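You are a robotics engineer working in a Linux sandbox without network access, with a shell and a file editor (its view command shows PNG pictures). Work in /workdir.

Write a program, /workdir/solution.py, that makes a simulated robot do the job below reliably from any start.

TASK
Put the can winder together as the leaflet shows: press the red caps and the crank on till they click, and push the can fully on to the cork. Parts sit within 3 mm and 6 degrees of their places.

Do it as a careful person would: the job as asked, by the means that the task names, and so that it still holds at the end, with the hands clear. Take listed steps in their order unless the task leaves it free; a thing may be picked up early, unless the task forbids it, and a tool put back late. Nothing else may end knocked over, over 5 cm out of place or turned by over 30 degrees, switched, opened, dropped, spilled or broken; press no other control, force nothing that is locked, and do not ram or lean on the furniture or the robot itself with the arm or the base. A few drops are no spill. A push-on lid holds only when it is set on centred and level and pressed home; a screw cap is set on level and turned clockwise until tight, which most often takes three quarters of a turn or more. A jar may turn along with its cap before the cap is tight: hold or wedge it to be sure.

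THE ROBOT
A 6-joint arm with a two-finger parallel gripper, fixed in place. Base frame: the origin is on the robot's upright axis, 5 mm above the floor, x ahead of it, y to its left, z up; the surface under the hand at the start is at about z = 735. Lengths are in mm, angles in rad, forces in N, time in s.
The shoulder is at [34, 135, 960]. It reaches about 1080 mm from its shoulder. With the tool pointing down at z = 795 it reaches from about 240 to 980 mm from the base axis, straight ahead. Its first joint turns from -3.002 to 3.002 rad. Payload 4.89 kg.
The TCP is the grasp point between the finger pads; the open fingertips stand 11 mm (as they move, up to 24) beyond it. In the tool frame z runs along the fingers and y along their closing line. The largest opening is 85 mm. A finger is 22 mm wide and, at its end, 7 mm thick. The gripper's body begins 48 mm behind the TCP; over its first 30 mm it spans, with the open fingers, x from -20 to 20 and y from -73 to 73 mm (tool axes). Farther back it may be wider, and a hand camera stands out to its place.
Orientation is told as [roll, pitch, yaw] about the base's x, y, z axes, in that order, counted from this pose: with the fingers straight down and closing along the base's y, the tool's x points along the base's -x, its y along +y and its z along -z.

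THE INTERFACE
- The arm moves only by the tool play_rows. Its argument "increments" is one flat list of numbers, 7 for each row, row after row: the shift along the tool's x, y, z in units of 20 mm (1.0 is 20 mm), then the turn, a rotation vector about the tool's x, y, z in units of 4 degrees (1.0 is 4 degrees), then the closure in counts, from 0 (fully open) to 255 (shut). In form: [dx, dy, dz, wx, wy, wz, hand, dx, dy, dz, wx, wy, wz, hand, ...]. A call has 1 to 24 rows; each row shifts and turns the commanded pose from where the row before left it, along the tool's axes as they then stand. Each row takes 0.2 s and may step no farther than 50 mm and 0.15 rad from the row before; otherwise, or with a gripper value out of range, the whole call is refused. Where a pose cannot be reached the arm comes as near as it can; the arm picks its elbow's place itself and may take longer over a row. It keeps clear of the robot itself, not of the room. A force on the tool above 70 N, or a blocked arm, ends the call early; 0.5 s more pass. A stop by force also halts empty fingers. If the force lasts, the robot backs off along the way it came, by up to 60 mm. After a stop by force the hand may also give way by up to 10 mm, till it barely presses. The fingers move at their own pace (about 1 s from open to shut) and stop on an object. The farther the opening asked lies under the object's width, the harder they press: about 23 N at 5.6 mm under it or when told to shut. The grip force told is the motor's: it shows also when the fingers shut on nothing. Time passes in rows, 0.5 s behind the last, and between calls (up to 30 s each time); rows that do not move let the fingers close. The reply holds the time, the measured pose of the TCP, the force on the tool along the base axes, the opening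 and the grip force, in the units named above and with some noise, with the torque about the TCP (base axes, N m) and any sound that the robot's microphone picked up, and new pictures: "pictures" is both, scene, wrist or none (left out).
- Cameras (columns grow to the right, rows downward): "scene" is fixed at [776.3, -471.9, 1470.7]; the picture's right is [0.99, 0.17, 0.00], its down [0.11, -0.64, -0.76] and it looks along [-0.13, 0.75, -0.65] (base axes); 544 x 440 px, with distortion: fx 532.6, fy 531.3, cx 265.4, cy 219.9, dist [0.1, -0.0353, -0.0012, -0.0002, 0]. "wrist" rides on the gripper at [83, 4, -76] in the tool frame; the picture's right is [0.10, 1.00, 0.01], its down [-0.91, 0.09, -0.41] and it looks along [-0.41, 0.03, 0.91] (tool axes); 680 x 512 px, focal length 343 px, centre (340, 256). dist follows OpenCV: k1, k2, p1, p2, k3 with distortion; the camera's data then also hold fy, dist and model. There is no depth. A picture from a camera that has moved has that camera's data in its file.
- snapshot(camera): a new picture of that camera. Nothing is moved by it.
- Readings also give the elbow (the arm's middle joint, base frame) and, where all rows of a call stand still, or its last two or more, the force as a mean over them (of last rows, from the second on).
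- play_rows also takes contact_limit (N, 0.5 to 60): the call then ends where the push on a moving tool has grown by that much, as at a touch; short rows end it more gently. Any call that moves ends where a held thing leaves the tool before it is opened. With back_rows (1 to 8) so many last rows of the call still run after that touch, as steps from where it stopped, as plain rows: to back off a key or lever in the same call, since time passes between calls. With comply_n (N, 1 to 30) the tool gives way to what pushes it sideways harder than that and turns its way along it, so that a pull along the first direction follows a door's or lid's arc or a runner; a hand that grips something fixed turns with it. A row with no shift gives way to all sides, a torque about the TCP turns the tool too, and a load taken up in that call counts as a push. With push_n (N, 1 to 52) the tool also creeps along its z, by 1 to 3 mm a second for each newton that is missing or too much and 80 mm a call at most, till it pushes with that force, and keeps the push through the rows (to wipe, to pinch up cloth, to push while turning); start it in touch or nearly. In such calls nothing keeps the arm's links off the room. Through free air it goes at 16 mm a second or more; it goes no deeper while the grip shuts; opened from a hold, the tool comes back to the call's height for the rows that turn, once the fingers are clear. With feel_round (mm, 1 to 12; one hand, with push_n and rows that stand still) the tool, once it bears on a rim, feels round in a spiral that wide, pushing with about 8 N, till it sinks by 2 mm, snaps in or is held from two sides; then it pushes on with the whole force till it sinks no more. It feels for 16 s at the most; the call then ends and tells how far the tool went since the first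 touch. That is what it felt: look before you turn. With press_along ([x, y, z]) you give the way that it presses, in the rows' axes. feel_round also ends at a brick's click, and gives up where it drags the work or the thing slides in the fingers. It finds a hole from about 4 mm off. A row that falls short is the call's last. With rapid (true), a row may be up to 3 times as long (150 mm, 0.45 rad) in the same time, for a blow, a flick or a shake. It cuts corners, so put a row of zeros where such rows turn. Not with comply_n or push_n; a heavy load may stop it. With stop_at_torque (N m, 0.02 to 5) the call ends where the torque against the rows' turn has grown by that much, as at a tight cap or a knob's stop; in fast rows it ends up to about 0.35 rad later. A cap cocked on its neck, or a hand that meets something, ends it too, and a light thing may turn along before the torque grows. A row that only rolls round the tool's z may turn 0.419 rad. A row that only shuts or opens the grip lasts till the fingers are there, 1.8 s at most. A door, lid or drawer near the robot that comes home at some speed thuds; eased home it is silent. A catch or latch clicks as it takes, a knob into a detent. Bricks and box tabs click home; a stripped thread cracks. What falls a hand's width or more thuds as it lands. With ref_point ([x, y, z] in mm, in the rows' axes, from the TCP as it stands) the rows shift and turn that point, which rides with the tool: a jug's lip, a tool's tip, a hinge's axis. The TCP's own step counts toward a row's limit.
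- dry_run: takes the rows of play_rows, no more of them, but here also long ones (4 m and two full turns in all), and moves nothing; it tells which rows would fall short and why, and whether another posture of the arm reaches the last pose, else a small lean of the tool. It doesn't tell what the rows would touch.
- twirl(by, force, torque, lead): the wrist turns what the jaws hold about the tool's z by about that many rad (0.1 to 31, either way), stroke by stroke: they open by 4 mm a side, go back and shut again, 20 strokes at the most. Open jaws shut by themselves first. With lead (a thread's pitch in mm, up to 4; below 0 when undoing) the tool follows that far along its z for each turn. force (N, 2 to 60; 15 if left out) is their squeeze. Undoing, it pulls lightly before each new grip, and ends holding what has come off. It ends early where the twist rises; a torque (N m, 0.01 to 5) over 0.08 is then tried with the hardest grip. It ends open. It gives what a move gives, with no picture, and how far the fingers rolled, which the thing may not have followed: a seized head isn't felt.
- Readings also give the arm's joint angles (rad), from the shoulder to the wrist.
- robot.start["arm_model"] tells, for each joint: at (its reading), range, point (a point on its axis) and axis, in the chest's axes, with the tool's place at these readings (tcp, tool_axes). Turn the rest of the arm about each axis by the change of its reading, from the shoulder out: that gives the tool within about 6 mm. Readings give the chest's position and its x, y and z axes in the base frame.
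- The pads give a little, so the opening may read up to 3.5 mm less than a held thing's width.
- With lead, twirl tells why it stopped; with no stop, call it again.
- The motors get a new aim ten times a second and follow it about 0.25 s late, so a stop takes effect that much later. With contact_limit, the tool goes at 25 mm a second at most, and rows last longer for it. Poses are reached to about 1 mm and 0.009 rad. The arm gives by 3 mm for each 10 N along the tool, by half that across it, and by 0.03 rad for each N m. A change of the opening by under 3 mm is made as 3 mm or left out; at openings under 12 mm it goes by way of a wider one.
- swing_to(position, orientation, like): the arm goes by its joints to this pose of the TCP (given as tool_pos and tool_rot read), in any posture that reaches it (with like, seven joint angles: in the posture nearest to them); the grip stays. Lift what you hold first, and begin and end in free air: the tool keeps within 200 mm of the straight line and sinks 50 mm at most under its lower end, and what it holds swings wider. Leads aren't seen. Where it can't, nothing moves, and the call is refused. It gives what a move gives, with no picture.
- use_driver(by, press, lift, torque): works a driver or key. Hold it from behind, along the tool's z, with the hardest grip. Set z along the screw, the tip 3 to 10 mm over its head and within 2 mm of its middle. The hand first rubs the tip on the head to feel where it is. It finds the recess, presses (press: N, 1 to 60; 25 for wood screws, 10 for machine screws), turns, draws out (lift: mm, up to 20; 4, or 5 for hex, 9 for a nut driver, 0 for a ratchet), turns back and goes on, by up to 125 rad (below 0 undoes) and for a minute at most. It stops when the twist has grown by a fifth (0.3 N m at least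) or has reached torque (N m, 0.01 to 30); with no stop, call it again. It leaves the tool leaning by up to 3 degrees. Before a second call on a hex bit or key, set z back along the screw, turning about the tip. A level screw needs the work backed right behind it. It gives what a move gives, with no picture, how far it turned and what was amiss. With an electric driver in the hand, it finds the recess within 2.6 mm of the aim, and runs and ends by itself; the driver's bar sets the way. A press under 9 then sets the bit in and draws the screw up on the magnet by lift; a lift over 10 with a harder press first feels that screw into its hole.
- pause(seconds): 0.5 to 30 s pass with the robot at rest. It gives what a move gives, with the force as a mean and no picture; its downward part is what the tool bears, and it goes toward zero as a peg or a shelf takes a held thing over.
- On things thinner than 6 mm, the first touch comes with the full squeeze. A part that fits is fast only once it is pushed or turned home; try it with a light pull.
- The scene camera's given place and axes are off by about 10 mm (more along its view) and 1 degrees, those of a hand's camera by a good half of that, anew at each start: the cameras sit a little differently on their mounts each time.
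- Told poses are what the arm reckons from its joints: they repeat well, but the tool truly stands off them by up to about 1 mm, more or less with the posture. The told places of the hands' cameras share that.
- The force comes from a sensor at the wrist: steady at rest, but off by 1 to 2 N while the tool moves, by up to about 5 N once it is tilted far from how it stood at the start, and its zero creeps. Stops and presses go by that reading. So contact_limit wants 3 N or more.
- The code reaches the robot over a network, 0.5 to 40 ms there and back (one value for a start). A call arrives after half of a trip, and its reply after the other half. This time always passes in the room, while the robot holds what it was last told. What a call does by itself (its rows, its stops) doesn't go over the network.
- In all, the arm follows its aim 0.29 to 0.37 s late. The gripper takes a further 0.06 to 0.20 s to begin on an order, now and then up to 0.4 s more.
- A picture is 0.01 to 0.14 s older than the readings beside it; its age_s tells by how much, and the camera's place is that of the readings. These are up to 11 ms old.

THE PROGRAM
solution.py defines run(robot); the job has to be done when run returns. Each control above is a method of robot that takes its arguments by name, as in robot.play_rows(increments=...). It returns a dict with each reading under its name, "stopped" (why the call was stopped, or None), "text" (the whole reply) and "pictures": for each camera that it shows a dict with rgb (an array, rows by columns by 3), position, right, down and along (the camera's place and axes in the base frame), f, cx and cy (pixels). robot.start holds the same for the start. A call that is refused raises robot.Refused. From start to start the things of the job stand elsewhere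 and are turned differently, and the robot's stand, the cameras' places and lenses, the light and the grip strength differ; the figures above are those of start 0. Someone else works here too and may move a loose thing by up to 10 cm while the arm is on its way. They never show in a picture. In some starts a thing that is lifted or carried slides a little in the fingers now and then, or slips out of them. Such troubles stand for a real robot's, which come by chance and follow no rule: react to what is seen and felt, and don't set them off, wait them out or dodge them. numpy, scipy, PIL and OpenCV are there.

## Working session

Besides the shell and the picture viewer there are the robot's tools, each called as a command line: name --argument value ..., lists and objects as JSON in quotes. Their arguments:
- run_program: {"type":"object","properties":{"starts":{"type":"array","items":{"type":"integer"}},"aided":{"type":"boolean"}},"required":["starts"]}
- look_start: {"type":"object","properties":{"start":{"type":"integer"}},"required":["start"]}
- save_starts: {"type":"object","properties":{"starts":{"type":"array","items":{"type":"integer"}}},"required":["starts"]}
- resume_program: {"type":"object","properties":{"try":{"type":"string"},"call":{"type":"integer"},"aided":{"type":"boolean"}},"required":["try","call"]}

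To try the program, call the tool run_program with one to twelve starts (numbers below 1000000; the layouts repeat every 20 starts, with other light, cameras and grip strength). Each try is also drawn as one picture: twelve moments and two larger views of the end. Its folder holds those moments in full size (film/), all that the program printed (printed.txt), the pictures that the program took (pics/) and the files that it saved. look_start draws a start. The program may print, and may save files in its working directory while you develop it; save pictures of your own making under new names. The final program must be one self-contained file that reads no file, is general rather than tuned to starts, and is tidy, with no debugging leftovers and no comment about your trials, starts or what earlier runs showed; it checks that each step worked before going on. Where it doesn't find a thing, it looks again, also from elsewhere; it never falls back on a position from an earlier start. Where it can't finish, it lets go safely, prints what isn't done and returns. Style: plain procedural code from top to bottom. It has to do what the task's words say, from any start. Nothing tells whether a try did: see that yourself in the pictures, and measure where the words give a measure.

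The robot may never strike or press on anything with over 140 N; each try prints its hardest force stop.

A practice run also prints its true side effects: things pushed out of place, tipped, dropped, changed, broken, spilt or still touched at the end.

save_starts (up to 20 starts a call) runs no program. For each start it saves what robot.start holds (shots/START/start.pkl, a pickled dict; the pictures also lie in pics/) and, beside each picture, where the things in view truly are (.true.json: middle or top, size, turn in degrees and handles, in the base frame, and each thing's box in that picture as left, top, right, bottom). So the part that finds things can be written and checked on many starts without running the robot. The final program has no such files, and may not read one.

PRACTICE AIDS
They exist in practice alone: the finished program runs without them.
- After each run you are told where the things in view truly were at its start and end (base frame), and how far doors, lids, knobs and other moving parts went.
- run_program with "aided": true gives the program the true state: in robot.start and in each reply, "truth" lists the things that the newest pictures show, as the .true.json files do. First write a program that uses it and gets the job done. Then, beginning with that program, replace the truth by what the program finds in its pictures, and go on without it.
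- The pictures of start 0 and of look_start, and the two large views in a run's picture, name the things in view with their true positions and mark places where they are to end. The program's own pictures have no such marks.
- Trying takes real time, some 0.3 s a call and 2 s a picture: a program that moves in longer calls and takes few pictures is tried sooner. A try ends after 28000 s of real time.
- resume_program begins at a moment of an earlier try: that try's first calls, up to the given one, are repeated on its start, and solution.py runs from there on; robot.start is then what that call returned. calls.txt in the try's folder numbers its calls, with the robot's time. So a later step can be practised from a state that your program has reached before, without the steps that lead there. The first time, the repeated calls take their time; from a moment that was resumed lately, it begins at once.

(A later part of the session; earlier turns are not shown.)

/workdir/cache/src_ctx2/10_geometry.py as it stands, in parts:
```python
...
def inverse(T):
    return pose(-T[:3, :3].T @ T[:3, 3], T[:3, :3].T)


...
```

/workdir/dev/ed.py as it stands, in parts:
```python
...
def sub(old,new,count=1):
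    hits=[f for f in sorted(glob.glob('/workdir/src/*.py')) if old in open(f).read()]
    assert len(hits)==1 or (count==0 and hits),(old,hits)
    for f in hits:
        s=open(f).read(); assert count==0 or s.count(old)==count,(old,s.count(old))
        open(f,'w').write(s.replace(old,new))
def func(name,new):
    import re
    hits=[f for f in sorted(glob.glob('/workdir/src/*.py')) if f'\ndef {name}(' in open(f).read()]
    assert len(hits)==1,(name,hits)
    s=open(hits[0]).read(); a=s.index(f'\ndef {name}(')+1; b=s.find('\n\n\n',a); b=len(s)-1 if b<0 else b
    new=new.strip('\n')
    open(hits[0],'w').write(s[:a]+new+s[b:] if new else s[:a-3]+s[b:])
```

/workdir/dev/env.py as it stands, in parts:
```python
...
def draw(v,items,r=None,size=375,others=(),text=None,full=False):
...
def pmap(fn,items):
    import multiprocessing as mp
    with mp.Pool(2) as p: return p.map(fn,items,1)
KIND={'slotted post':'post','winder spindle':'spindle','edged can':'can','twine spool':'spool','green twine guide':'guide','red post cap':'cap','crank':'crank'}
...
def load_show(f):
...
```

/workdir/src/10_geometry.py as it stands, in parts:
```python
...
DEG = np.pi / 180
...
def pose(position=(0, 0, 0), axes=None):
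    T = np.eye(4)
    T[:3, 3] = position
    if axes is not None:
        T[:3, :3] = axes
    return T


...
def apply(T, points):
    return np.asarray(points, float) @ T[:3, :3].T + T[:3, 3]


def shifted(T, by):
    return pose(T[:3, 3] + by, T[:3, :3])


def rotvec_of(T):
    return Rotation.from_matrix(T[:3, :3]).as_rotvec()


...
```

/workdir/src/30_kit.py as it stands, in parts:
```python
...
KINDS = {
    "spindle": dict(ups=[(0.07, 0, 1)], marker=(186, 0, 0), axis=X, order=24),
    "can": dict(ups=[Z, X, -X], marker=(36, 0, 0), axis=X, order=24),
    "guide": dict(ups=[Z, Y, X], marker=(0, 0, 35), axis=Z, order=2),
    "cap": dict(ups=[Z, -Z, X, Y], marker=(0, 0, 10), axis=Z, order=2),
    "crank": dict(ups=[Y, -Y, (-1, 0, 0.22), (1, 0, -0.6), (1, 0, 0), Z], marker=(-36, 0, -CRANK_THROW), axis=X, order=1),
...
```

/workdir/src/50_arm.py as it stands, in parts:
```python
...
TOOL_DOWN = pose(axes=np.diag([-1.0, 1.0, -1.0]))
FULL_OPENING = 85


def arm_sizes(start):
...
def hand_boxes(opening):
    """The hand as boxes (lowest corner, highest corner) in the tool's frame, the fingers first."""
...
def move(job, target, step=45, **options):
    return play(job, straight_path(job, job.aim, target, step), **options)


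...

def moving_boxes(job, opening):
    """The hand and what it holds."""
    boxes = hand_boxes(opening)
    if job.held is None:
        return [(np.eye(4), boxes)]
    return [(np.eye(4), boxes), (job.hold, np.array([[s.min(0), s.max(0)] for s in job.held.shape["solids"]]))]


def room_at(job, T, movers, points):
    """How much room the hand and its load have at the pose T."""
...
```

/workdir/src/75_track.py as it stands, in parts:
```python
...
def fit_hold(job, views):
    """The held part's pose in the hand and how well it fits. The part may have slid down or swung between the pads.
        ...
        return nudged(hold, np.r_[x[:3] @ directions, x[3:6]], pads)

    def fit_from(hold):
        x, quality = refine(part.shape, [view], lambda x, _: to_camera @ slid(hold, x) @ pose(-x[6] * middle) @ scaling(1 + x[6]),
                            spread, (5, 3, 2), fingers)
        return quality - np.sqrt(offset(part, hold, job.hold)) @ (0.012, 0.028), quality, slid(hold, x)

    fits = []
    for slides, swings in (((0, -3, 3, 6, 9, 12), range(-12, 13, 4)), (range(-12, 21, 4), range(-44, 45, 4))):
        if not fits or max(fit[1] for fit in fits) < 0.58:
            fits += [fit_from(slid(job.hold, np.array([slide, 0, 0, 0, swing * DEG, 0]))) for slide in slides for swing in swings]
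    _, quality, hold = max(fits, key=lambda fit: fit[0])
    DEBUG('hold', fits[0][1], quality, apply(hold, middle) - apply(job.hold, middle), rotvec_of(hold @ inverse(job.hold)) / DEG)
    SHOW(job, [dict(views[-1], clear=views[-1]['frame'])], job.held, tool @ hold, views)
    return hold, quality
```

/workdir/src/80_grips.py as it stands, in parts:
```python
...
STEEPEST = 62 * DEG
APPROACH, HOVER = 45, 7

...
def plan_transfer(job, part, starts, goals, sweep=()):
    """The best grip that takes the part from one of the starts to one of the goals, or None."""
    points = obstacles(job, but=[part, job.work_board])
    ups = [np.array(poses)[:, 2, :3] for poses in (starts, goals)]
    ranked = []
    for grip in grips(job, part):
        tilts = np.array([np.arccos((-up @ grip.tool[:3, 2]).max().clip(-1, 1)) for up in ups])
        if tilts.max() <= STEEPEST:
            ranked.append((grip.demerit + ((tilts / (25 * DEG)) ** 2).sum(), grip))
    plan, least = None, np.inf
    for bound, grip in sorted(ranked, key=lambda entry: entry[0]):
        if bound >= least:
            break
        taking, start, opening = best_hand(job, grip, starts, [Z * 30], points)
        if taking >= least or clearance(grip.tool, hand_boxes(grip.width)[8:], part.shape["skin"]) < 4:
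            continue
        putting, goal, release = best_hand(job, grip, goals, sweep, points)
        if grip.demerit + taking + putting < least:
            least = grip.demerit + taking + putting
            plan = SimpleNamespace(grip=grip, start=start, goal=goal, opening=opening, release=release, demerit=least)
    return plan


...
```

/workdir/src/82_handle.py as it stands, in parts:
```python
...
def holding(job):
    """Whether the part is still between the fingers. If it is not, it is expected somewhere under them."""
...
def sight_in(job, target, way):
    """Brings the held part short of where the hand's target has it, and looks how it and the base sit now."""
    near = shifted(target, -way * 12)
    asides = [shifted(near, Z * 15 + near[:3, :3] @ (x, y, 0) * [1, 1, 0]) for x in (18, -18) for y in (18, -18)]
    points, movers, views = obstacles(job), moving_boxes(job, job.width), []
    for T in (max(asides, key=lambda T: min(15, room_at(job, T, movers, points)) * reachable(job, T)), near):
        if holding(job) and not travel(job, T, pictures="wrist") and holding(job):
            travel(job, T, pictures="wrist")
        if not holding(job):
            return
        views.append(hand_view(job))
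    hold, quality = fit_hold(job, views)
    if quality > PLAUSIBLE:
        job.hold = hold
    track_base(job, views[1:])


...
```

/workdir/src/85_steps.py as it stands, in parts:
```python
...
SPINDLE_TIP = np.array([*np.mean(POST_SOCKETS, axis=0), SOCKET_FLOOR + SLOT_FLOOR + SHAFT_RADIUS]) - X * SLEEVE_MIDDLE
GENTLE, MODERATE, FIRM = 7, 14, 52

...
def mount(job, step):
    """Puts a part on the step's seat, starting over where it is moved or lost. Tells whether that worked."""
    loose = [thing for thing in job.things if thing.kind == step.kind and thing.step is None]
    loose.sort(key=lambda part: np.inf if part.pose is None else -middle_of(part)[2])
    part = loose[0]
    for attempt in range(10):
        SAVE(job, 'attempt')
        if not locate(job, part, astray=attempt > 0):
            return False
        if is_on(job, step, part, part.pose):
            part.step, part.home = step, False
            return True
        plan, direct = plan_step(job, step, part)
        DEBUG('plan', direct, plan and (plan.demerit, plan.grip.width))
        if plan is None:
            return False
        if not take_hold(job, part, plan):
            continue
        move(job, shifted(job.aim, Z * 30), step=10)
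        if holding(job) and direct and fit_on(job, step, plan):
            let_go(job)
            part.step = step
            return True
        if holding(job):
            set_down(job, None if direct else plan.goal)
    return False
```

```bash
cd /workdir && cat src/65_find.py src/70_survey.py; cat dev/env.py dev/ed.py dev/build.sh dev/t_plan.py dev/t_hold.py dev/brief.py
```

```text
# ---------------------------------------------------------------- finding the parts

SURE, PLAUSIBLE = 0.62, 0.42


def ramp(values, low, high):
    return np.clip((values - low) / (high - low), 0, 1)


def hues(tones):
    """Redness, yellowness and lightness, on scales that shading hardly shifts the first two along."""
    red, green, blue = np.moveaxis(np.log(tones + 8), -1, 0)
    return np.array([red - green, green - blue, green])


def tint_of(job, kind, view):
    """How much each pixel looks like a part of this kind, from 0 to 1."""
    if ("tint", kind) in view:
        return view["tint", kind]
    colour = hues(cv2.GaussianBlur(view["tones"], (0, 0), 1))
    red, yellow, light = colour - job.board_hues[:, None, None]
    fine = np.log(view["tones"][..., 1] + 8)
    grain = cv2.medianBlur(cv2.blur(abs(fine - cv2.medianBlur(fine, 5)), (5, 5)), 5)
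    grain /= np.median(grain) + 0.001
    warm = ramp(red, 0.15, 0.27) * ramp(red, 0.85, 0.7)
    off_table = norm((colour - job.table_hues[:, None, None]) * [[[1]], [[1]], [[0.25]]], axis=0)
    steel = ramp(red, 0.04, 0.1) * ramp(red, 0.4, 0.3) * ramp(yellow, 0.5, 0.38) * ramp(off_table, 0.04, 0.1)
    if kind == "cap":
        tint = ramp(red, 0.6, 0.8)
    elif kind == "guide":
        tint = ramp(yellow - red, 0.35, 0.55) * ramp(red, 0.1, 0)
    elif kind == "crank":
        black = ramp(red, 0.04, 0.1) * ramp(red, 0.35, 0.27) * ramp(light, 0.5, 0.2)
        tint = np.maximum(ramp(yellow - 0.4 * red, 0.42, 0.65) * ramp(red, 0, 0.1), 0.6 * black)
    elif kind == "post":
        tint = warm * ramp(job.table_hues[2] - colour[2], 0.1, 0.5)
    elif kind == "can":
        tint = steel
    else:
        tint = warm * (0.3 + 0.7 * ramp(grain, 1.2, 2.5))
        if kind == "spindle":
            tint = np.maximum(tint, 0.6 * steel)
    view["tint", kind] = tint.astype(np.float32)
    return view["tint", kind]


def surface_height(job, points):
    """Height of what a loose thing would lie on at these points: the base, the board or the table."""
    on_base = (abs(apply(inverse(job.base.pose), points)[..., :2]) < job.base.shape["high"][:2]).all(-1)
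    return ground_height(job, points) + on_base * SLAB_TOP * job.scale


def uprighted(T, up, about):
    """T tipped about a point so that its direction `up` points straight up."""
    now = T[:3, :3] @ unit(np.array(up, float))
    axis = np.cross(now, Z) if now[2] > -0.9999 else X
    return nudged(T, np.r_[0, 0, 0, unit(axis) * angle_between(now, Z)], about)


def resting_pose(job, part, up, yaw=0.0):
    """The part at rest on the plane z = 0, its marker over the origin."""
    T = turn(Z * yaw) @ uprighted(np.eye(4), up, np.zeros(3))
    x, y, _ = apply(T, np.array(KINDS[part.kind]["marker"]) * job.scale)
    return shifted(T, (-x, -y, -apply(T, part.shape["corners"])[:, 2].min()))


def turnings(job, part, up):
    """All the ways round that the part can rest with that side up."""
    kind = KINDS[part.kind]
    span = 2 * np.pi / (kind["order"] if abs(unit(np.array(up)) @ kind["axis"]) > 0.999 else 1)
    radius = np.hypot(*apply(resting_pose(job, part, up), part.shape["corners"])[:, :2].T).max()
    return [resting_pose(job, part, up, yaw) for yaw in np.arange(0, span, 7 / radius)]


def likely_spots(job, part, up, views, near, radius):
    """Spots on the surface over which the views agree on seeing the part's colour, the likeliest first."""
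    cells = apply(job.board, grid(np.arange(-600, 680, 6), np.arange(-420, 380, 6)))
    cells[..., 2] = surface_height(job, cells)
    marker = apply(resting_pose(job, part, up), np.array(KINDS[part.kind]["marker"]) * job.scale)
    votes, counts = 0, 0.7
    for view in views:
        free = np.ones(view["clear"].shape, np.float32)
        for shape, T in bodies(job, but=[part, job.base, job.work_board]):
            for corners in shape["solids"]:
                if apply(inverse(view["camera"]) @ T, corners)[:, 2].min() > 10:
                    cv2.fillConvexPoly(free, cv2.convexHull(pixels(view, apply(T, corners)).astype(np.int32)), 0)
        uv = pixels(view, cells + marker)
        seen = in_sight(view, uv) * sample(free, uv)
        votes, counts = votes + seen * sample(tint_of(job, part.kind, view), uv), counts + seen
    on_base = cells[..., 2] > job.board[2, 3] + 1
    votes = (votes / counts * np.where(on_base, 0.7, 1)).astype(np.float32)
    votes = cv2.GaussianBlur(votes, (0, 0), 1.5) - 0.8 * cv2.GaussianBlur(votes, (0, 0), 7)
    peaks = (votes == cv2.dilate(votes, np.ones((7, 7)))) & (votes > 0.08) & ~under_leaflet(job, cells)
    if near is not None:
        peaks &= norm((cells - near)[..., :2], axis=2) < radius
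    return cells[peaks][np.argsort(-votes[peaks])]


def under_leaflet(job, points):
    local, shape = apply(inverse(job.leaflet.pose), points)[..., :2], job.leaflet.shape
    return ((local > shape["low"][:2] + 10) & (local < shape["high"][:2] - 10)).all(-1)


def overlaps(job, part, T):
    """Whether the part at this pose would be inside another thing, or behind the leaflet."""
    points = apply(T, part.shape["middle"] + 0.8 * (part.shape["skin"][::3] - part.shape["middle"]))
    if under_leaflet(job, points.mean(0)):
        return True
    for shape, placed in bodies(job, but=[part]):
        local = apply(inverse(placed), points)
        if norm(local - shape["middle"], axis=1).min() < shape["radius"]:
            if np.any([outside(planes, local) < 0 for planes in shape["planes"]], axis=0).mean() > 0.2:
                return True
    return False


def colour_share(job, part, T, views):
    """How much of the part, if it were at this pose, would have the right colour."""
    points = apply(T, part.shape["skin"][::4])
    values = []
    for view in views:
        uv = pixels(view, points)
        values.extend(sample(tint_of(job, part.kind, view), uv[None])[0][in_sight(view, uv)])
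    return np.sum(values) / (len(values) + 1)


def fit_loose(job, part, T, views):
    """Fits a loose part near the pose T. Gives how well it fits, and the pose."""
    others = bodies(job, but=[part, job.work_board])
    T, _ = fit_pose(part.shape, T, views, (8, 8, 4, 0.1, 0.1, 0.2), (7, 5, 4), others)
    T, quality = fit_pose(part.shape, T, views, (4, 4, 3, 0.1, 0.1, 0.1), (4, 3, 2), others)
    if overlaps(job, part, T):
        return 0.0, T
    return quality * ramp(colour_share(job, part, T, views), -0.1, 0.35), T


def improved(job, part, quality, T, views):
    """Tilts and shifts a fitted part about, for as long as that leads to a better fit."""
    steps = np.diag([8, 8, 8, *[min(0.3, 10 / part.shape["radius"])] * 3])
    for _ in range(5):
        sizes = (1, -1) if quality > SURE else (1, -1, 2, -2)
        fits = [fit_loose(job, part, T @ nudged(np.eye(4), size * step, part.shape["middle"]), views)
                for size in sizes for step in steps]
        best = max(fits, key=lambda fit: fit[0])
        if best[0] < quality + 0.02:
            break
        quality, T = best
    return quality, T


def band_lightness(job, T, views):
    """How light the can's wall is next to its mouth, if it is at this pose; there it has a black band."""
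    ring = circle(X, 3.2, 25) * job.scale
    values = []
    for view in views:
        facing = (unit(apply(inverse(T), view["camera"][:3, 3]) - ring) * unit(ring * [0, 1, 1])).sum(1) > 0.3
        uv = pixels(view, apply(T, ring))
        values.extend(sample(view["tones"], uv[None])[0, facing & in_sight(view, uv), 1])
    return np.mean(values or [255])


def settled(job, part, quality, T, views):
    """Decides which way round a found part is, and levels its pose if it lies flat."""
    shape, kind = part.shape, KINDS[part.kind]
    flipped = T @ nudged(np.eye(4), np.r_[0, 0, 0, np.roll(kind["axis"], 1) * np.pi], shape["middle"])
    fits = [(quality, T), fit_loose(job, part, flipped, views)]
    quality, T = max(fits, key=lambda fit: -band_lightness(job, fit[1], views) if part.kind == "can" else fit[0])
    if part.kind == "spool" and T[2, 2] < 0:
        T = T @ nudged(np.eye(4), np.r_[0, 0, 0, X * np.pi], shape["middle"])
    if kind["order"] > 2:
        side = np.roll(kind["axis"], 2 if kind["axis"] is X else 1)
        upward = T[2, :3]
        T = T @ turn(kind["axis"] * np.arctan2(upward @ np.cross(kind["axis"], side), upward @ side))
    up = max((X, Y, Z, -X, -Y, -Z), key=lambda axis: T[2, :3] @ axis)
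    if angle_between(T[2, :3], up) < (2 if part.kind == "spindle" else 5) * DEG:
        T, _ = fit_pose(shape, uprighted(T, up, apply(T, shape["middle"])), views, (3, 3, 3, 1e-4, 1e-4, 0.05),
                        (3, 2), bodies(job, but=[part, job.work_board]))
    return quality, T


def showing(views, point):
    """The views that have the point in sight, the nearest first."""
    return sorted((view for view in views if in_sight(view, pixels(view, point))),
                  key=lambda view: norm(view["camera"][:3, 3] - point))


def trial_poses(job, part, views, near, radius, depth):
    """Sets of poses at which the part may be, the likeliest set first, each with how far off it may be."""
    cradle = {"spindle": SPINDLE_CRADLE, "can": np.subtract(CAN_CRADLE, KINDS["can"]["marker"])}.get(part.kind)
    if cradle is not None:
        yield [job.board @ pose(np.array(cradle) * job.scale)], 20
    spots = [(rank + order, spot, up) for order, up in enumerate(KINDS[part.kind]["ups"])
             for rank, spot in enumerate(likely_spots(job, part, up, views, near, radius)[:depth])]
    for _, spot, up in sorted(spots, key=lambda entry: entry[0]):
        lengthwise = part.kind in ("post", "guide") and up[2] == 0
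        yield [shifted(T, spot) for T in turnings(job, part, up)], 0.75 * part.shape["radius"] if lengthwise else 20


def search(job, part, views, near=None, radius=0, depth=5):
    """Seeks a loose part in the views, anywhere or about a place.

    Gives the finds, the best first: how sure each is, and its pose."""
    shape, others = part.shape, bodies(job, but=[part, job.work_board])
    found = [] if part.pose is None else [fit_loose(job, part, part.pose, views)]
    for poses, slack in trial_poses(job, part, views, near, radius, depth):
        if any(quality >= SURE for quality, _ in found):
            break
        nearest = showing(views, apply(poses[0], shape["middle"]))
        placings = best_placings(shape, poses, slack, nearest[:4], others, lambda view: tint_of(job, part.kind, view), 3)
        found += [fit_loose(job, part, T, nearest[:6]) for T in placings]
    finds = []
    for quality, T in sorted(found, key=lambda fit: -fit[0])[:5]:
        if quality > 0.2 and all(quality < SURE for quality, _ in finds):
            nearest = showing(views, apply(T, shape["middle"]))[:5]
            finds.append(settled(job, part, *improved(job, part, quality, T, nearest), nearest))
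    DEBUG('search', part.kind, len(found), np.round(sorted(f[0] for f in found)[::-1][:5], 2), np.round([f[0] for f in finds], 2))
    return sorted(finds, key=lambda fit: -fit[0]) or [(0.0, None)]


# ---------------------------------------------------------------- finding the work place

TABLE_HEIGHT_GUESS = 738


def rough_board(job, views):
    """Rough pose of the work board: the long dark blue patch on the table, its y axis away from the robot."""
    cell = 10
    cells = grid(np.arange(-700, 1400, cell), np.arange(-1300, 1300, cell)) + Z * (TABLE_HEIGHT_GUESS + BOARD_THICKNESS)
    votes, counts = 0, 0
    for view in views:
        red, green, blue = np.log(view["tones"] + 8).transpose(2, 0, 1)
        uv = pixels(view, cells)
        seen = in_sight(view, uv)
        blueness = sample(blue + 0.5 * green - 1.7 * red, uv)
        dull, deep = np.percentile(blueness[seen], (40, 97))
        votes, counts = votes + seen * (np.clip((blueness - dull) / (deep - dull), 0, 1) - 0.3), counts + seen
    votes = (votes / np.maximum(counts, 1)).astype(np.float32)
    offsets = grid(*[np.arange(-480, 481, cell)] * 2)
    half = job.shapes["board"]["high"][:2]
    trials = []
    for yaw in np.arange(0, 180, 2) * DEG:
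        local = apply(turn(-Z * yaw), offsets)[..., :2]
        stencil = 2.0 * (abs(local) < half).all(2) - (abs(local) < half + 50).all(2)
        stencil[(abs(local) < job.shapes["base"]["high"][:2]).all(2)] = -1
        match = cv2.filter2D(votes, -1, stencil, borderType=cv2.BORDER_CONSTANT)
        trials.append((match.max(), pose(cells.reshape(-1, 3)[match.argmax()]) @ turn(Z * yaw)))
    board = max(trials, key=lambda trial: trial[0])[1]
    return board if board[:3, 1] @ board[:3, 3] > 0 else board @ turn(Z * np.pi)


def make_thing(job, kind, T=None):
    thing = SimpleNamespace(kind=kind, shape=job.shapes[kind], pose=T, step=None, home=False)
    job.things.append(thing)
    return thing


SURVEY = (  # aim on the board, distance, bearing and dip in degrees
    ((10, 10, 30), 430, 90, 65), ((-300, 0, 0), 400, 135, 65), ((-300, 0, 0), 380, 80, 75),
    ((10, 10, 30), 270, 10, 50), ((10, 10, 30), 215, 90, 80), ((10, 10, 30), 270, 90, 40),
    ((10, 10, 30), 270, 170, 50), ((250, -20, 0), 420, 90, 70), ((330, 0, 0), 420, 20, 70))
OUTSKIRTS = (
    ((400, 250, 0), 420, 70, 55), ((520, 50, 0), 450, 20, 50), ((480, -200, 0), 450, 0, 60), ((200, -280, 0), 420, 0, 80),
    ((-100, -280, 0), 420, 0, 80), ((-400, -220, 0), 420, 150, 75), ((-400, 220, 0), 420, 110, 60))


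def survey_views(job, stations):
    views = []
    for aim, distance, bearing, dip in stations:
        views += look_at(job, apply(job.board, aim), distance, bearing, dip, lowest=135)
    return views


def calibrate(job, views):
    """Finds the base's pose, the kit's scale and the error in the hand camera's told pose, all from the base."""
    shape = kit_shapes(1)["base"]
    guess, radius, turns, sightings = job.board @ pose(BASE_ON_BOARD), 100, np.arange(-10, 11, 2), []
    for view in views:
        if in_sight(view, pixels(view, apply(guess, job.shapes["base"]["points"]))).mean() < 0.35:
            continue
        poses = [guess @ pose(Z * lift) @ turn(Z * a * DEG) for a in turns for lift in (-20, -10, 0, 10, 20)]
        T, quality = max((fit_pose(job.shapes["base"], T, [view], (20, 20, 20, 0.02, 0.02, 0.05), (8, 6, 4, 3, 2))
                          for T in best_placings(job.shapes["base"], poses, radius, [view], keep=3)),
                         key=lambda fit: fit[1])
        DEBUG("sighting", quality, T[:3, 3], heading(T[:3, 0]) / DEG)
        if quality > 0.65:
            sightings.append((view, pixels(view, apply(T, shape["corners"][:8] * job.scale))))
            if len(sightings) == 1:
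                guess, radius, turns = pose(T[:3, 3]) @ turn(Z * heading(T[:3, 0])), 60, (-1.5, 0, 1.5)
    if len(sightings) < 4:
        return None
    spread = np.array([50, 50, 50, 0.0005, 0.0005, 0.1, 0.05, 8, 8, 8, 0.015, 0.015, 0.015])

    def placing(x, view):
        camera = view["told"] @ pose(x[7:10]) @ turn(x[10:])
        return inverse(camera) @ nudged(guess, x, guess[:3, 3]) @ scaling(job.scale + x[6])

    def misses(x):
        gaps = [project(view, apply(placing(x, view), shape["corners"][:8])) - uv for view, uv in sightings]
        return np.r_[np.ravel(gaps), x / spread]

    rough = least_squares(misses, np.zeros(13), loss="soft_l1", x_scale=spread).x
    x, quality = refine(shape, views, lambda x, view: placing(rough + x, view), spread, (4, 3, 2, 2))
    x += rough
    if quality < 0.6:
        return None
    job.scale, job.camera_error = job.scale + x[6], pose(x[7:10]) @ turn(x[10:])
    job.shapes, job.mount = kit_shapes(job.scale), job.mount @ job.camera_error
    base = nudged(guess, x, guess[:3, 3])
    DEBUG('calibrate', len(sightings), quality, x[6:10], x[10:] / DEG)
    return pose(base[:3, 3]) @ turn(Z * heading(base[:3, 0]))


def hues_at(views, points):
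    samples = []
    for view in views:
        uv = pixels(view, points)
        samples.extend(sample(view["tones"], uv)[in_sight(view, uv)])
    return np.median(hues(np.array(samples)), axis=1)


def map_fixtures(job, base, views):
    """Enters the base, the board with its cradles and the leaflet, and notes the colours of board and table."""
    job.things = []
    job.base = make_thing(job, "base", base)
    job.board, _ = fit_pose(job.shapes["board"], base @ pose(-np.array(BASE_ON_BOARD) * job.scale), views,
                            (20, 20, 0.01, 1e-5, 1e-5, 0.03), (12, 8, 4, 2), bodies(job))
    make_thing(job, "cradles", job.board)
    shape = job.shapes["leaflet"]
    behind = job.board @ pose((0, job.shapes["board"]["high"][1] + 20, -BOARD_THICKNESS * job.scale))
    T = best_placings(shape, [behind @ turn(Z * a * DEG) for a in range(-6, 7)], 90, views, bodies(job))[0]
    T, q = fit_pose(shape, T, views, (9, 9, 2, 0.01, 0.001, 0.02), others=bodies(job))
    DEBUG('leaflet', q, (inverse(behind) @ T)[:3, 3])
    job.leaflet = make_thing(job, "leaflet", T)
    job.work_board = make_thing(job, "board", job.board)
    job.board_hues = hues_at(views, apply(job.board, grid(np.r_[-350:-140:10, 160:350:10], np.arange(-120, 121, 10))))
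    job.table_hues = hues_at(views, apply(job.board, grid(np.arange(-450, 451, 20), np.arange(-250, -160, 20))))
import glob,json,pickle,sys,time,os
os.environ["OPENBLAS_NUM_THREADS"]="1"
for _f in sorted(glob.glob('/workdir/src/*.py')): exec(compile(open(_f).read(),_f,'exec'))
sys.path.insert(0,'/workdir/dev'); from mont import mont
np.set_printoptions(suppress=True,linewidth=200,precision=2)
cv2.setNumThreads(1)
def true_base(s):
    for k in (s%20,s%20+20):
        for c in('scene','wrist'):
            for t in json.load(open(f'/workdir/shots/{k}/pics/000_{c}.true.json'))['things']:
                if t['name']=='winder base': return pose([*t['centre'][:2],t['foot_top_z'][0]])@turn(Z*t['yaw']*DEG),t['size'][0]/240
    return None,None
def draw(v,items,r=None,size=375,others=(),text=None,full=False):
    U=[]
    for shape,T in items:
        M=inverse(v['camera'])@T
        ch,o=visible_edges(shape,M,v,others); U.append(project(v,apply(M,shape['points'][ch])))
    uv=np.vstack(U)
    box=pixels(v,apply(items[0][1],items[0][0]['corners']))
    c=(box.min(0)+box.max(0))/2; r=r or min(340,np.ptp(box,axis=0).max()/2+12); h=size
    if full: c=v['centre']; r=340; h=size*512//680
    k=size/2/r
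    A=np.array([[-k,0,size/2+k*c[0]],[0,-k,h/2+k*c[1]]])
    im=cv2.warpAffine((255*(v['tones'][...,::-1]/255)**0.8).astype(np.uint8),A,(size,h),flags=cv2.INTER_CUBIC)
    for p in uv@A[:,:2].T+A[:,2]: cv2.circle(im,tuple((p*16).round().astype(int)),10,(0,255,0),-1,cv2.LINE_AA,4)
    if text: cv2.putText(im,text,(3,14),0,0.5,(0,255,255),1)
    return im
def DEBUG(*a): 
    if os.environ.get('V'): print(*[round(float(x),3) if isinstance(x,(float,np.floating)) else x for x in a])
def SHOW(*a,**k): pass
SURVEYS=sorted(glob.glob('/workdir/runs/*/survey.pkl'),key=lambda f:int(f.split('start')[1].split('/')[0]))
def load_survey(f):
    D=pickle.load(open(f,'rb'))
    job=SimpleNamespace(arm=SimpleNamespace(**D['arm']),scale=0.965,shapes=kit_shapes(0.965),camera_error=np.eye(4),closure=0,things=[],held=None,board=D['board'],mount=D['mount'])
    for v in D['views']:
        v['tones']=v['tones'].astype(np.float32); v['frame']=np.zeros(v['tones'].shape[:2],bool); v['frame'][5:-5,5:-5]=True; correct_view(job,v,8)
    g=lambda T:T['things'] if isinstance(T,dict) else T
    T=list(g(D['truth']))
    T+=[t for t in g(D['truth2']) if not any(u['name']==t['name'] for u in T)]
    return int(f.split('start')[1].split('/')[0]),job,D['views'],T
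def pmap(fn,items):
    import multiprocessing as mp
    with mp.Pool(2) as p: return p.map(fn,items,1)
KIND={'slotted post':'post','winder spindle':'spindle','edged can':'can','twine spool':'spool','green twine guide':'guide','red post cap':'cap','crank':'crank'}
def load_cal(f):
    s,job,views,T=load_survey(f)
    job.scale,job.camera_error,job.mount,B=pickle.load(open(f'/workdir/cache/cal{s}.pkl','rb'))
    job.shapes=kit_shapes(job.scale); job.board=B@pose(-np.array(BASE_ON_BOARD)*job.scale)
    for v in views: correct_view(job,v)
    return s,job,views,T,B
def load_show(f):
    D=pickle.load(open(f,'rb')); job=SimpleNamespace(**D['job'],things=[],held=None); job.shapes=kit_shapes(job.scale)
    for v in D['views']: v['tones']=v['tones'].astype(np.float32)
    for k,P,m in D['things']:
        t=make_thing(job,k,P); t.step=next((s for s in STEPS if s.name==m),None)
        if k=='base': job.base=t
        if k=='leaflet': job.leaflet=t
        if k=='board': job.work_board=t
    return job,D['views'],job.things[D['part']],D['T'],D['truth']
def FINAL(job): pass
def load_state(f):
    d,_=pickle.load(open(f,'rb')); job=SimpleNamespace(**d); job.shapes=kit_shapes(job.scale)
    for t in job.things: t.shape=job.shapes[t.kind]; t.step=next((s for s in STEPS if s.name==getattr(t,'step',None)),None)
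    for st,t in zip(STEPS,getattr(job,'done',[])): t.step=st
    return job
import glob
def sub(old,new,count=1):
    hits=[f for f in sorted(glob.glob('/workdir/src/*.py')) if old in open(f).read()]
    assert len(hits)==1 or (count==0 and hits),(old,hits)
    for f in hits:
        s=open(f).read(); assert count==0 or s.count(old)==count,(old,s.count(old))
        open(f,'w').write(s.replace(old,new))
def func(name,new):
    import re
    hits=[f for f in sorted(glob.glob('/workdir/src/*.py')) if f'\ndef {name}(' in open(f).read()]
    assert len(hits)==1,(name,hits)
    s=open(hits[0]).read(); a=s.index(f'\ndef {name}(')+1; b=s.find('\n\n\n',a); b=len(s)-1 if b<0 else b
    new=new.strip('\n')
    open(hits[0],'w').write(s[:a]+new+s[b:] if new else s[:a-3]+s[b:])
#!/bin/bash
# build.sh [extra files]: solution.py = src/* + extras
cd /workdir; cat src/*.py "$@" > solution.py; python3 -m py_compile solution.py
from env import *
def load_things(f):
    s,job,views,T,B=load_cal(f)
    job.things=[]
    for k,P in pickle.load(open(f'/workdir/cache/things{s}.pkl','rb')):
        t=make_thing(job,k,P)
        if k=='base': job.base=t
        if k=='board': job.work_board=t; job.board=P
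    return s,job
def one(f):
    s,job=load_things(f); t0=time.time(); out=[]
    for step in STEPS:
        parts=[t for t in job.things if t.kind==step.kind and not t.step]
        P=[]
        for p in parts:
            if p.pose is None: continue
            goals=equals(p,seat_of(job,step),24 if p.kind=='crank' else None); sweep=[-way_of(job,step)*(step.stretch+HOVER)]
            pl=plan_transfer(job,p,equals(p,p.pose),goals,sweep); tag=''
            if not pl: pl=plan_stopover(job,p,goals,sweep); tag='STOP'
            P.append((pl.demerit if pl else 99,p,pl,tag))
        _,p,pl,tag=min(P,key=lambda x:x[0])
        if pl:
            tl=lambda T:angle_between(-(T@pl.grip.tool)[:3,2],Z)/DEG
            out.append(f'{p.kind[:3]}{tag} {pl.demerit:.0f} w{pl.grip.width:.0f}'+(f' {tl(pl.start):.0f}/{tl(pl.goal):.0f}' if tl(pl.start)+tl(pl.goal)>5 else ''))
        else: out.append(f'{p.kind} NONE')
        p.pose=seat_of(job,step); p.step=step
    return f'{s} '+'|'.join(out)+f' {time.time()-t0:.0f}s'
if __name__=='__main__':
    S=[f for f in SURVEYS if len(sys.argv)==1 or f.split('start')[1].split('/')[0] in sys.argv[1:]]
    print('\n'.join(pmap(one,S)))
from env import *
NAMES={v:k for k,v in KIND.items()}
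def one(f):
    job,V,p,T,tr=load_show(f); tr=tr['things'] if isinstance(tr,dict) else tr
    tool=V[-1]['tool']; H=job.hold; m=apply(tool@H,p.shape['middle']); job.held=p
    job.down_at_grip=-(p.pose@inverse(H))[2,:3]
    c=[t for t in tr or [] if t['name']==NAMES[p.kind]]
    if not c: return None
    t=min(c,key=lambda t:np.linalg.norm(t['centre']-m)); out=[]; t0=time.time()
    for sl,sw in((0,0),(5,0),(4,4),(3,-10)):
        job.hold=nudged(H,np.r_[tool[2,:3]*sl,0,sw*DEG,0],Z*12)
        h,q=fit_hold(job,V); e=(apply(tool@h,p.shape['middle'])-t['centre'])@tool[:3,:3]
        out.append([e[0],e[2],rotvec_of(h@inverse(H))[1]/DEG,q])
    return f,p.kind,np.array(out),(time.time()-t0)/4
F=[];last=None
for f in sorted(sum((glob.glob(f'/workdir/runs/{a}*/h*.pkl') for a in sys.argv[1:]),[])):
    D=pickle.load(open(f,'rb')); key=(f.split('/')[-2],tuple(D['things'][D['part']][1][:3,3].round()))
    if key!=last: F.append(f)
    last=key
R=[r for r in pmap(one,F) if r]
for k in KINDS:
    A=np.array([r[2] for r in R if r[1]==k]); print(k,len(A),'mean',A[:,0].mean(0),'sd',A[:,0].std(0),'minq %.2f'%A[:,0,3].min(),'%.1fs'%np.mean([r[3] for r in R if r[1]==k]))
for f,k,A,_ in R:
    bad=(abs(A[:,:3])>[2,2.5,3.5]).any(1)
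    if bad.any(): print(f[14:],[(int(i),A[i].round(1).tolist()) for i in np.flatnonzero(bad)])

import sys,re,glob,numpy as np
for d in sorted(sum((glob.glob(f'/workdir/runs/{a}*') for a in sys.argv[1:]),[]),key=lambda f:int(f.split('start')[1])):
    out=[];F=0;fin='';last=None
    for l in open(d+'/log.txt'):
        n=l.split(']')[0][1:]
        if last and ' push ' not in l and 'POP' not in l:
            out.append(last); last=None; F=0
        if '=====' in l: out.append('|'+l.split('===== ')[1].replace('twine ','')[:3]); F=0; kind=out[-1]
        elif ' push ' in l:
            v=re.findall(r'\[([^\]]*)\]',l); f=np.linalg.norm([float(x) for x in v[2].split()]); F=max(F,f)
            if kind[1]=='c' or F>14: last=f'{F:.0f}N'+('' if 'None' in l else l.split('] ')[-1].split()[0][0])
        elif 'NOT HOME' in l: out.append(f'NH@{n}')
        elif ' hold ' in l:
            v=re.findall(r'\[([^\]]*)\]',l); a,b=(np.linalg.norm([float(x) for x in w.split()]) for w in v[1:3]); q=float(l.split()[3])
            if a>2 or b>2.5 or q<.6: out.append(f'h@{n}({a:.0f},{b:.0f}d'+(f',q{q}' if q<.6 else '')+')')
        elif ' plan False' in l: out.append(f'stop@{n}'+('NONE' if 'None' in l else ''))
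        elif ' locate ' in l and ('False' in l or float(l.split()[4])<.62 or float(l.split('[')[2].split()[0])>10): out.append(f'loc@{n}:{l.split()[4][1:]}')
        elif ' follow ' in l and float(l.split()[3])>.62 and float(l.split('[')[2].split()[0])>5: out.append(f'fol@{n}{l.split()[2]}')
        elif ' pregrasp ' in l and float(l.split()[2])<.5: out.append(f'pre@{n}:{l.split()[2]}')
        elif ' check ' in l and float(l.split('[')[1].split()[-2])<.5: out.append(f'chk@{n}{l.split()[2][:3]}')
        elif ' stopped ' in l and 'changed' not in l and 'left the' not in l: out.append(f'STOP@{n}')
        elif 'FINAL' in l: fin=l.split('FINAL')[1].strip()
        elif re.match(r'\[\d+\] [A-Z]{3}',l): out.append(l.split()[1].replace('TRUE_UP','TU')+(l.split()[2][:3] if len(l.split())>2 and l.split()[2]!='True' else '')+'@'+n)
    print(d.split('/')[-1],' '.join(out),'\n    ',fin,'>>',open(d+'/printed.txt').read().strip()[-200:].replace('The can winder is assembled.','OK'))
```

```bash
cd /workdir && ls runs | tr '\n' ' '; ls runs/*/h*.pkl | wc -l; du -sh runs; df -h /workdir | tail -1; cat > /tmp/e1.py <<'E'
import sys; sys.path.insert(0,'/workdir/dev')
from ed import *
sub('GENTLE, MODERATE, FIRM = 7, 14, 52','GENTLE, MODERATE, FIRM = 7, 14, 56')
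sub('''    for slides, swings in (((0, -3, 3, 6, 9, 12), range(-12, 13, 4)), (range(-12, 21, 4), range(-44, 45, 4))):
        if not fits or max(fit[1] for fit in fits) < 0.58:
''','''    for slides, swings in (((0, -3, 3, 6, 9, 12), range(-12, 13, 4)), (range(-4, 45, 4), range(-44, 45, 4))):
        if not fits or max(fit[1] for fit in fits) < 0.75:
''')
E
python3 /tmp/e1.py; cat > dev/t_hold2.py <<'E'
from env import *
NAMES={v:k for k,v in KIND.items()}
def one(f):
    job,V,p,T,tr=load_show(f); tr=tr['things'] if isinstance(tr,dict) else tr
    tool=V[-1]['tool']; H=job.hold; m=apply(tool@H,p.shape['middle']); job.held=p
    job.down_at_grip=-(p.pose@inverse(H))[2,:3]
    c=[t for t in tr or [] if t['name']==NAMES[p.kind]]
    if not c: return None
    t=min(c,key=lambda t:np.linalg.norm(t['centre']-m)); t0=time.time()
    h,q=fit_hold(job,V); e=(apply(tool@h,p.shape['middle'])-t['centre'])@tool[:3,:3]
    e0=(m-t['centre'])@tool[:3,:3]
    return f,p.kind,np.array([e[0],e[2],rotvec_of(h@inverse(H))[1]/DEG,q]),e0,time.time()-t0
F=sorted(sum((glob.glob(f'/workdir/runs/{a}*/h*.pkl') for a in sys.argv[1:]),[]))
R=[r for r in pmap(one,F) if r]
for k in KINDS:
    A=np.array([r[2] for r in R if r[1]==k]); print(k,len(A),'med',np.median(A,0),'sd',A.std(0),'q',np.percentile(A[:,3],(0,10,90)),'%.1fs'%np.mean([r[4] for r in R if r[1]==k]))
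for f,k,A,e0,_ in R:
    if (abs(A[:3])>[2,2.5,3.5]).any() or norm(e0)>3: print(f[14:],A,e0)
E
cd dev && time python3 t_hold2.py 017 018
```

```text
002_start1 003_start0 004_start13 006_start0 006_start1 006_start10 006_start11 006_start2 006_start3 006_start4 006_start5 006_start6 006_start7 006_start8 006_start9 007_start12 007_start13 007_start14 007_start15 007_start16 007_start17 007_start18 007_start19 007_start23 007_start27 007_start32 007_start38 008_start4 009_start4 010_start4 011_start4 012_start0 012_start1 012_start2 012_start5 012_start6 012_start9 013_start1 014_start9 015_start2 016_start1 017_start0 017_start1 017_start10 017_start3 017_start7 017_start8 018_start0 018_start12 018_start16 018_start38 018_start5 018_start6 018_start9 193
4.4G	runs
/dev/vda        252G  5.9G   76G   8% /
spindle 12 med [-0.08  0.11  0.29  0.81] sd [0.41 0.53 0.1  0.02] q [0.77 0.77 0.84] 0.3s
can 10 med [-0.88  0.09  0.02  0.78] sd [0.54 0.53 0.28 0.03] q [0.72 0.74 0.82] 0.5s
guide 12 med [ 0.48 -0.25  0.55  0.68] sd [0.59 0.78 0.45 0.05] q [0.61 0.62 0.72] 1.4s
cap 26 med [ 0.14 -0.1   0.17  0.71] sd [2.55 8.91 0.24 0.13] q [0.23 0.48 0.74] 2.0s
crank 10 med [ 0.17 -0.17 -0.02  0.68] sd [0.51 0.61 0.13 0.04] q [0.63 0.63 0.73] 2.0s
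spool 10 med [ 0.2  -0.08 -0.15  0.77] sd [0.36 0.77 0.19 0.08] q [0.62 0.69 0.9 ] 0.6s
post 32 med [ 0.26 -0.02  0.17  0.71] sd [0.88 1.57 0.56 0.04] q [0.6  0.67 0.77] 1.5s
017_start0/h026_cap@124.pkl [ 5.32 17.01  0.18  0.36] [ 5.96 -0.19 19.44]
017_start0/h027_cap@185.pkl [10.14 35.97  0.24  0.36] [ 7.44 -0.47 26.39]
017_start0/h028_cap@255.pkl [ 7.64 26.29  0.06  0.23] [ 7.55 -0.02 25.97]
018_start0/h003_post@18.pkl [ 0.26 -3.1   0.52  0.6 ] [ 0.02  0.21 -3.2 ]
018_start16/h010_post@45.pkl [ 0.19 -3.87  0.57  0.68] [ 0.38 -0.73 -2.69]
018_start5/h010_post@50.pkl [ 0.67 -2.17 -0.2   0.7 ] [ 1.53  0.15 -2.75]
018_start6/h003_post@18.pkl [ 3.23 -5.21  3.02  0.68] [ -1.39  -1.87 -30.48]
018_start6/h004_post@47.pkl [ 2.96  3.75 -0.23  0.67] [ 3.65 -0.02  8.11]
018_start6/h071_guide@306.pkl [ 1.77 -1.66 -0.02  0.69] [ 2.41  0.56 -6.33]
real	1m43.630s
user	3m22.893s
sys	0m0.839s
```

```bash
cd /workdir/dev && cat > /tmp/v1.py <<'E'
import sys; sys.path.insert(0,'/workdir/dev')
from env import *
ims=[]
for f in ['018_start6/h003_post@18.pkl','018_start6/h004_post@47.pkl','018_start16/h010_post@45.pkl']:
    job,V,p,T,tr=load_show('/workdir/runs/'+f); tool=V[-1]['tool']; job.held=p; job.down_at_grip=-(p.pose@inverse(job.hold))[2,:3]
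    h,q=fit_hold(job,V)
    v=dict(V[-1],clear=V[-1]['frame'])
    ims.append(draw(v,[(p.shape,tool@h)],size=480,r=200,text=f'{q:.2f}'))
cv2.imwrite('/workdir/view/a.png',np.hstack(ims))
E
python3 /tmp/v1.py
```

```text
(no output)
```

View /workdir/view/a.png

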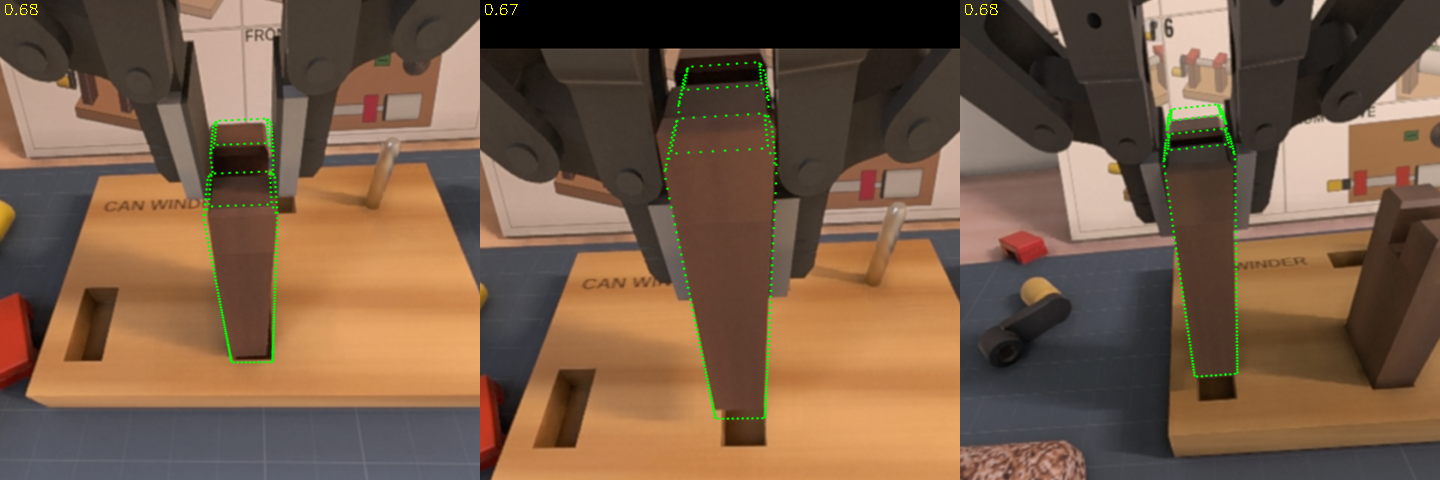

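```bash
cd /workdir && cat > /tmp/e1.py <<'E'
import sys; sys.path.insert(0,'/workdir/dev')
from ed import *
sub('range(-4, 45, 4), range(-44','range(-12, 45, 4), range(-44')
sub('max(fit[1] for fit in fits) < 0.75','max(fit[1] for fit in fits) < 0.68')
sub('''FULL_OPENING = 85
''','''FULL_OPENING = 85
SAG = 25  # room left under a carried part, in case it slides down between the pads
''')
func('moving_boxes','''
def moving_boxes(job, opening):
    """The hand and what it holds."""
    movers = [(np.eye(4), hand_boxes(opening))]
    if job.held is not None:
        boxes = np.array([[solid.min(0), solid.max(0)] for solid in job.held.shape["solids"]])
        movers += [(shifted(job.hold, job.down_at_grip * sag), boxes) for sag in (0, SAG)]
    return movers
''')
sub('''    near = shifted(target, -way * 12)
''','''    near = shifted(target, Z * SAG - way * 12)
''')
sub('''        move(job, shifted(job.aim, Z * 30), step=10)
        if holding(job) and direct''','''        move(job, shifted(job.aim, Z * LIFT), step=10)
        if holding(job) and direct''')
sub('APPROACH, HOVER = 45, 7','APPROACH, LIFT, HOVER = 45, 40, 7')
sub('starts, [Z * 30], points)','starts, [Z * LIFT], points)')
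E
python3 /tmp/e1.py; grep -n "settle(" src/*.py; sed -n 1,60p runs/018_start6/log.txt | cut -c1-170 | sed -n 18,60p; grep -n "^\[1[0-9]\]" runs/018_start6/replies.txt | cut -c1-330
```

```text
src/50_arm.py:173:def settle(job, target, point=(0, 0, 20)):
src/82_handle.py:52:    settle(job, target @ pose(-Z * APPROACH))
src/85_steps.py:113:            settle(job, hand_at(lead, aside), job.hold[:3, 3] if part.kind != "spindle" else np.zeros(3))
src/87_mend.py:95:        settle(job, shifted(home @ tool, back))
[9] search post 3 [0.83 0.83 0.83] [0.83]
[9] ===== post at the can's end
[11] search post 1 [0.84] [0.84]
[11] locate post 2 0.84 [0.3 0.8]
[11] plan True (np.float64(0.5011590964704468), np.float64(19.97634144819803))
[12] pregrasp 0.82 [0.3 0.1]
[13] at grasp [ 0.47  0.7  -0.38] [0.4 0.8 0.3]
[15] closed 20.0 19.98 37.3 [0.38 0.13 0.6 ]
[18] hold 0.46 0.59 [ -1.66  -0.02 -11.88] [-0.25 -0.06  0.02]
[18] base 0.93 1 [ 0.08  0.41 -0.1 ] -0.02
[24] stopped stopped in row 1: the force on the tool changed by as much a
[24] push [ 0.16 -2.25  7.19] [  4.8   -5.99 -40.34] None 20.0
[25] push [ 0.28 -2.41  7.19] [  2.27  -2.32 -37.88] None 20.0
[26] push [ 0.4  -2.57  6.99] [  2.19  -1.84 -34.48] None 20.0
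[27] push [ 0.38 -2.71  6.99] [  2.45  -1.23 -30.45] None 20.0
[28] push [ 0.34 -2.49  6.99] [  1.92  -1.97 -26.52] None 20.0
[29] push [ 0.4  -2.57  6.99] [  0.57  -0.89 -22.74] None 20.0
[30] push [ 0.62 -2.52  6.99] [  0.33  -1.25 -18.88] None 20.0
[31] push [ 0.7  -2.46  6.79] [  0.14  -1.71 -14.96] None 20.0
[32] push [ 0.86 -2.34  6.79] [ -0.21  -2.27 -10.98] None 20.0
[33] push [ 0.8  -2.26  6.69] [-0.79 -2.92 -6.96] None 20.0
[34] push [ 0.89 -2.06  6.59] [-1.09 -3.41 -3.11] None 20.0
[35] push [ 0.73 -2.18  6.09] [-0.1  -1.79 -0.22] None 20.0
[36] push [ 0.74 -1.54  5.19] [-0.16 -1.37  0.47] None 20.0
[37] push [ 1.06 -1.29  3.29] [-1.1   1.02  0.62] None 20.0
[38] push [ 0.88 -1.56  0.79] [-1.46 -0.21  1.08] None 20.0
[39] push [ 0.99 -1.85 -0.61] [ 0.83 -1.36  0.95] None 20.0
[40] push [ 0.95 -2.14 -3.31] [-0.01 -3.55  1.39] None 20.0
[41] push [ 0.76 -2.54 -5.11] [ 0.02 -3.87  1.39] None 20.0
[42] push [ 1.01 -2.85 -6.91] [-1.03 -0.19  0.74] None 20.0
[43] push [ 1.05 -3.07 -9.81] [-0.61 -3.96  1.04] None 20.0
[44] NOT HOME post at the can's end
[47] hold 0.39 0.65 [-0.54 -0.38 -3.2 ] [ 0.01 -0.2  -0.17]
[47] base 0.96 1 [ 0.77 -1.33 -0.14] 0.21
[51] stopped stopped in row 7: the force on the tool changed by as much a
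[51] push [-0.36 -0.97 10.57] [-0.05 -0.77  0.49] None 20.0
[52] push [-0.24 -1.12 10.47] [ 0.02 -1.66  4.21] None 20.0
[53] push [-0.07 -1.5   5.47] [ 0.12 -0.21 -0.23] None 20.0
[54] push [ 0.01 -1.44  3.57] [ 0.17 -0.03 -0.13] None 20.0
[55] push [-0.15 -1.56  1.27] [ 0.08 -0.24 -0.06] None 20.0
[56] push [ 0.21 -1.54 -1.13] [ 0.06  0.07 -0.16] None 20.0
[57] push [ 0.02 -1.3  -2.23] [ 0.01  0.18 -0.21] None 20.0
[58] push [ 0.16 -1.32 -4.53] [-0.08  0.   -0.48] None 20.0
10:[10] play_rows {'pictures': 'wrist'} 10 t: 49.0 | tool_pos: [912.8, 226.1, 926.6] | tool_rot: [-0.003, -0.279, 0.208] | force: [0.4, -0.2, 0.5] | moment: [0.03, 0.07, 0.05] | grip_width: 85.2 | finger_force: 0.1
11:[11] play_rows {'pictures': 'wrist'} 11 t: 51.9 | tool_pos: [936.0, 213.2, 927.3] | tool_rot: [-0.002, -0.276, 1.346] | force: [0.0, 0.1, -0.8] | moment: [0.03, 0.01, 0.0] | grip_width: 85.2 | finger_force: 0.0
12:[12] play_rows {'pictures': 'wrist'} 13 t: 56.1 | tool_pos: [926.8, 238.8, 896.5] | tool_rot: [0.005, -0.131, -0.063] | force: [0.0, 0.1, 0.4] | moment: [-0.01, 0.01, 0.02] | grip_width: 38.0 | finger_force: 0.0
13:[13] play_rows {'contact_limit': 5} 10 t: 58.8 | tool_pos: [932.6, 239.1, 852.2] | tool_rot: [-0.002, -0.133, -0.07] | force: [0.4, 0.8, 0.3] | moment: [-0.09, 0.05, 0.0] | grip_width: 38.0 | finger_force: 0.2
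14:[14] play_rows {} 2 t: 60.5 | tool_pos: [932.7, 238.7, 852.1] | tool_rot: [-0.002, -0.133, -0.068] | force: [0.3, 0.0, 0.4] | mean force: [0.37, 0.07, 0.56] | moment: [-0.04, 0.04, 0.01] | grip_width: 20.0 | finger_force: 21.8
15:[15] play_rows {} 2 t: 61.6 | tool_pos: [932.7, 238.8, 852.1] | tool_rot: [-0.002, -0.133, -0.068] | force: [0.4, -0.2, 0.7] | mean force: [0.38, 0.13, 0.6] | moment: [0.01, 0.05, 0.02] | grip_width: 20.0 | finger_force: 37.3
16:[16] play_rows {} 4 t: 63.1 | tool_pos: [932.7, 238.5, 882.5] | tool_rot: [-0.002, -0.133, -0.068] | force: [0.6, -0.1, -0.2] | moment: [0.0, 0.06, -0.01] | grip_width: 20.0 | finger_force: 13.4
17:[17] play_rows {'pictures': 'wrist'} 16 t: 67.2 | tool_pos: [579.2, 450.1, 917.0] | tool_rot: [0.002, -0.131, 0.907] | force: [0.4, -0.2, -0.9] | moment: [0.02, 0.04, 0.03] | grip_width: 20.0 | finger_force: 37.0
18:[18] play_rows {'pictures': 'wrist'} 3 t: 68.5 | tool_pos: [604.6, 451.8, 912.3] | tool_rot: [0.003, -0.135, 0.908] | force: [-5.0, -4.3, 21.2] | moment: [-0.12, 0.34, 0.01] | grip_width: 20.0 | finger_force: 38.0
19:[19] play_rows {} 4 t: 71.4 | tool_pos: [605.5, 454.6, 887.2] | tool_rot: [0.003, -0.148, 0.909] | force: [-5.3, -2.8, 40.1] | moment: [0.36, 0.38, 0.05] | grip_width: 20.0 | finger_force: 37.8
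```

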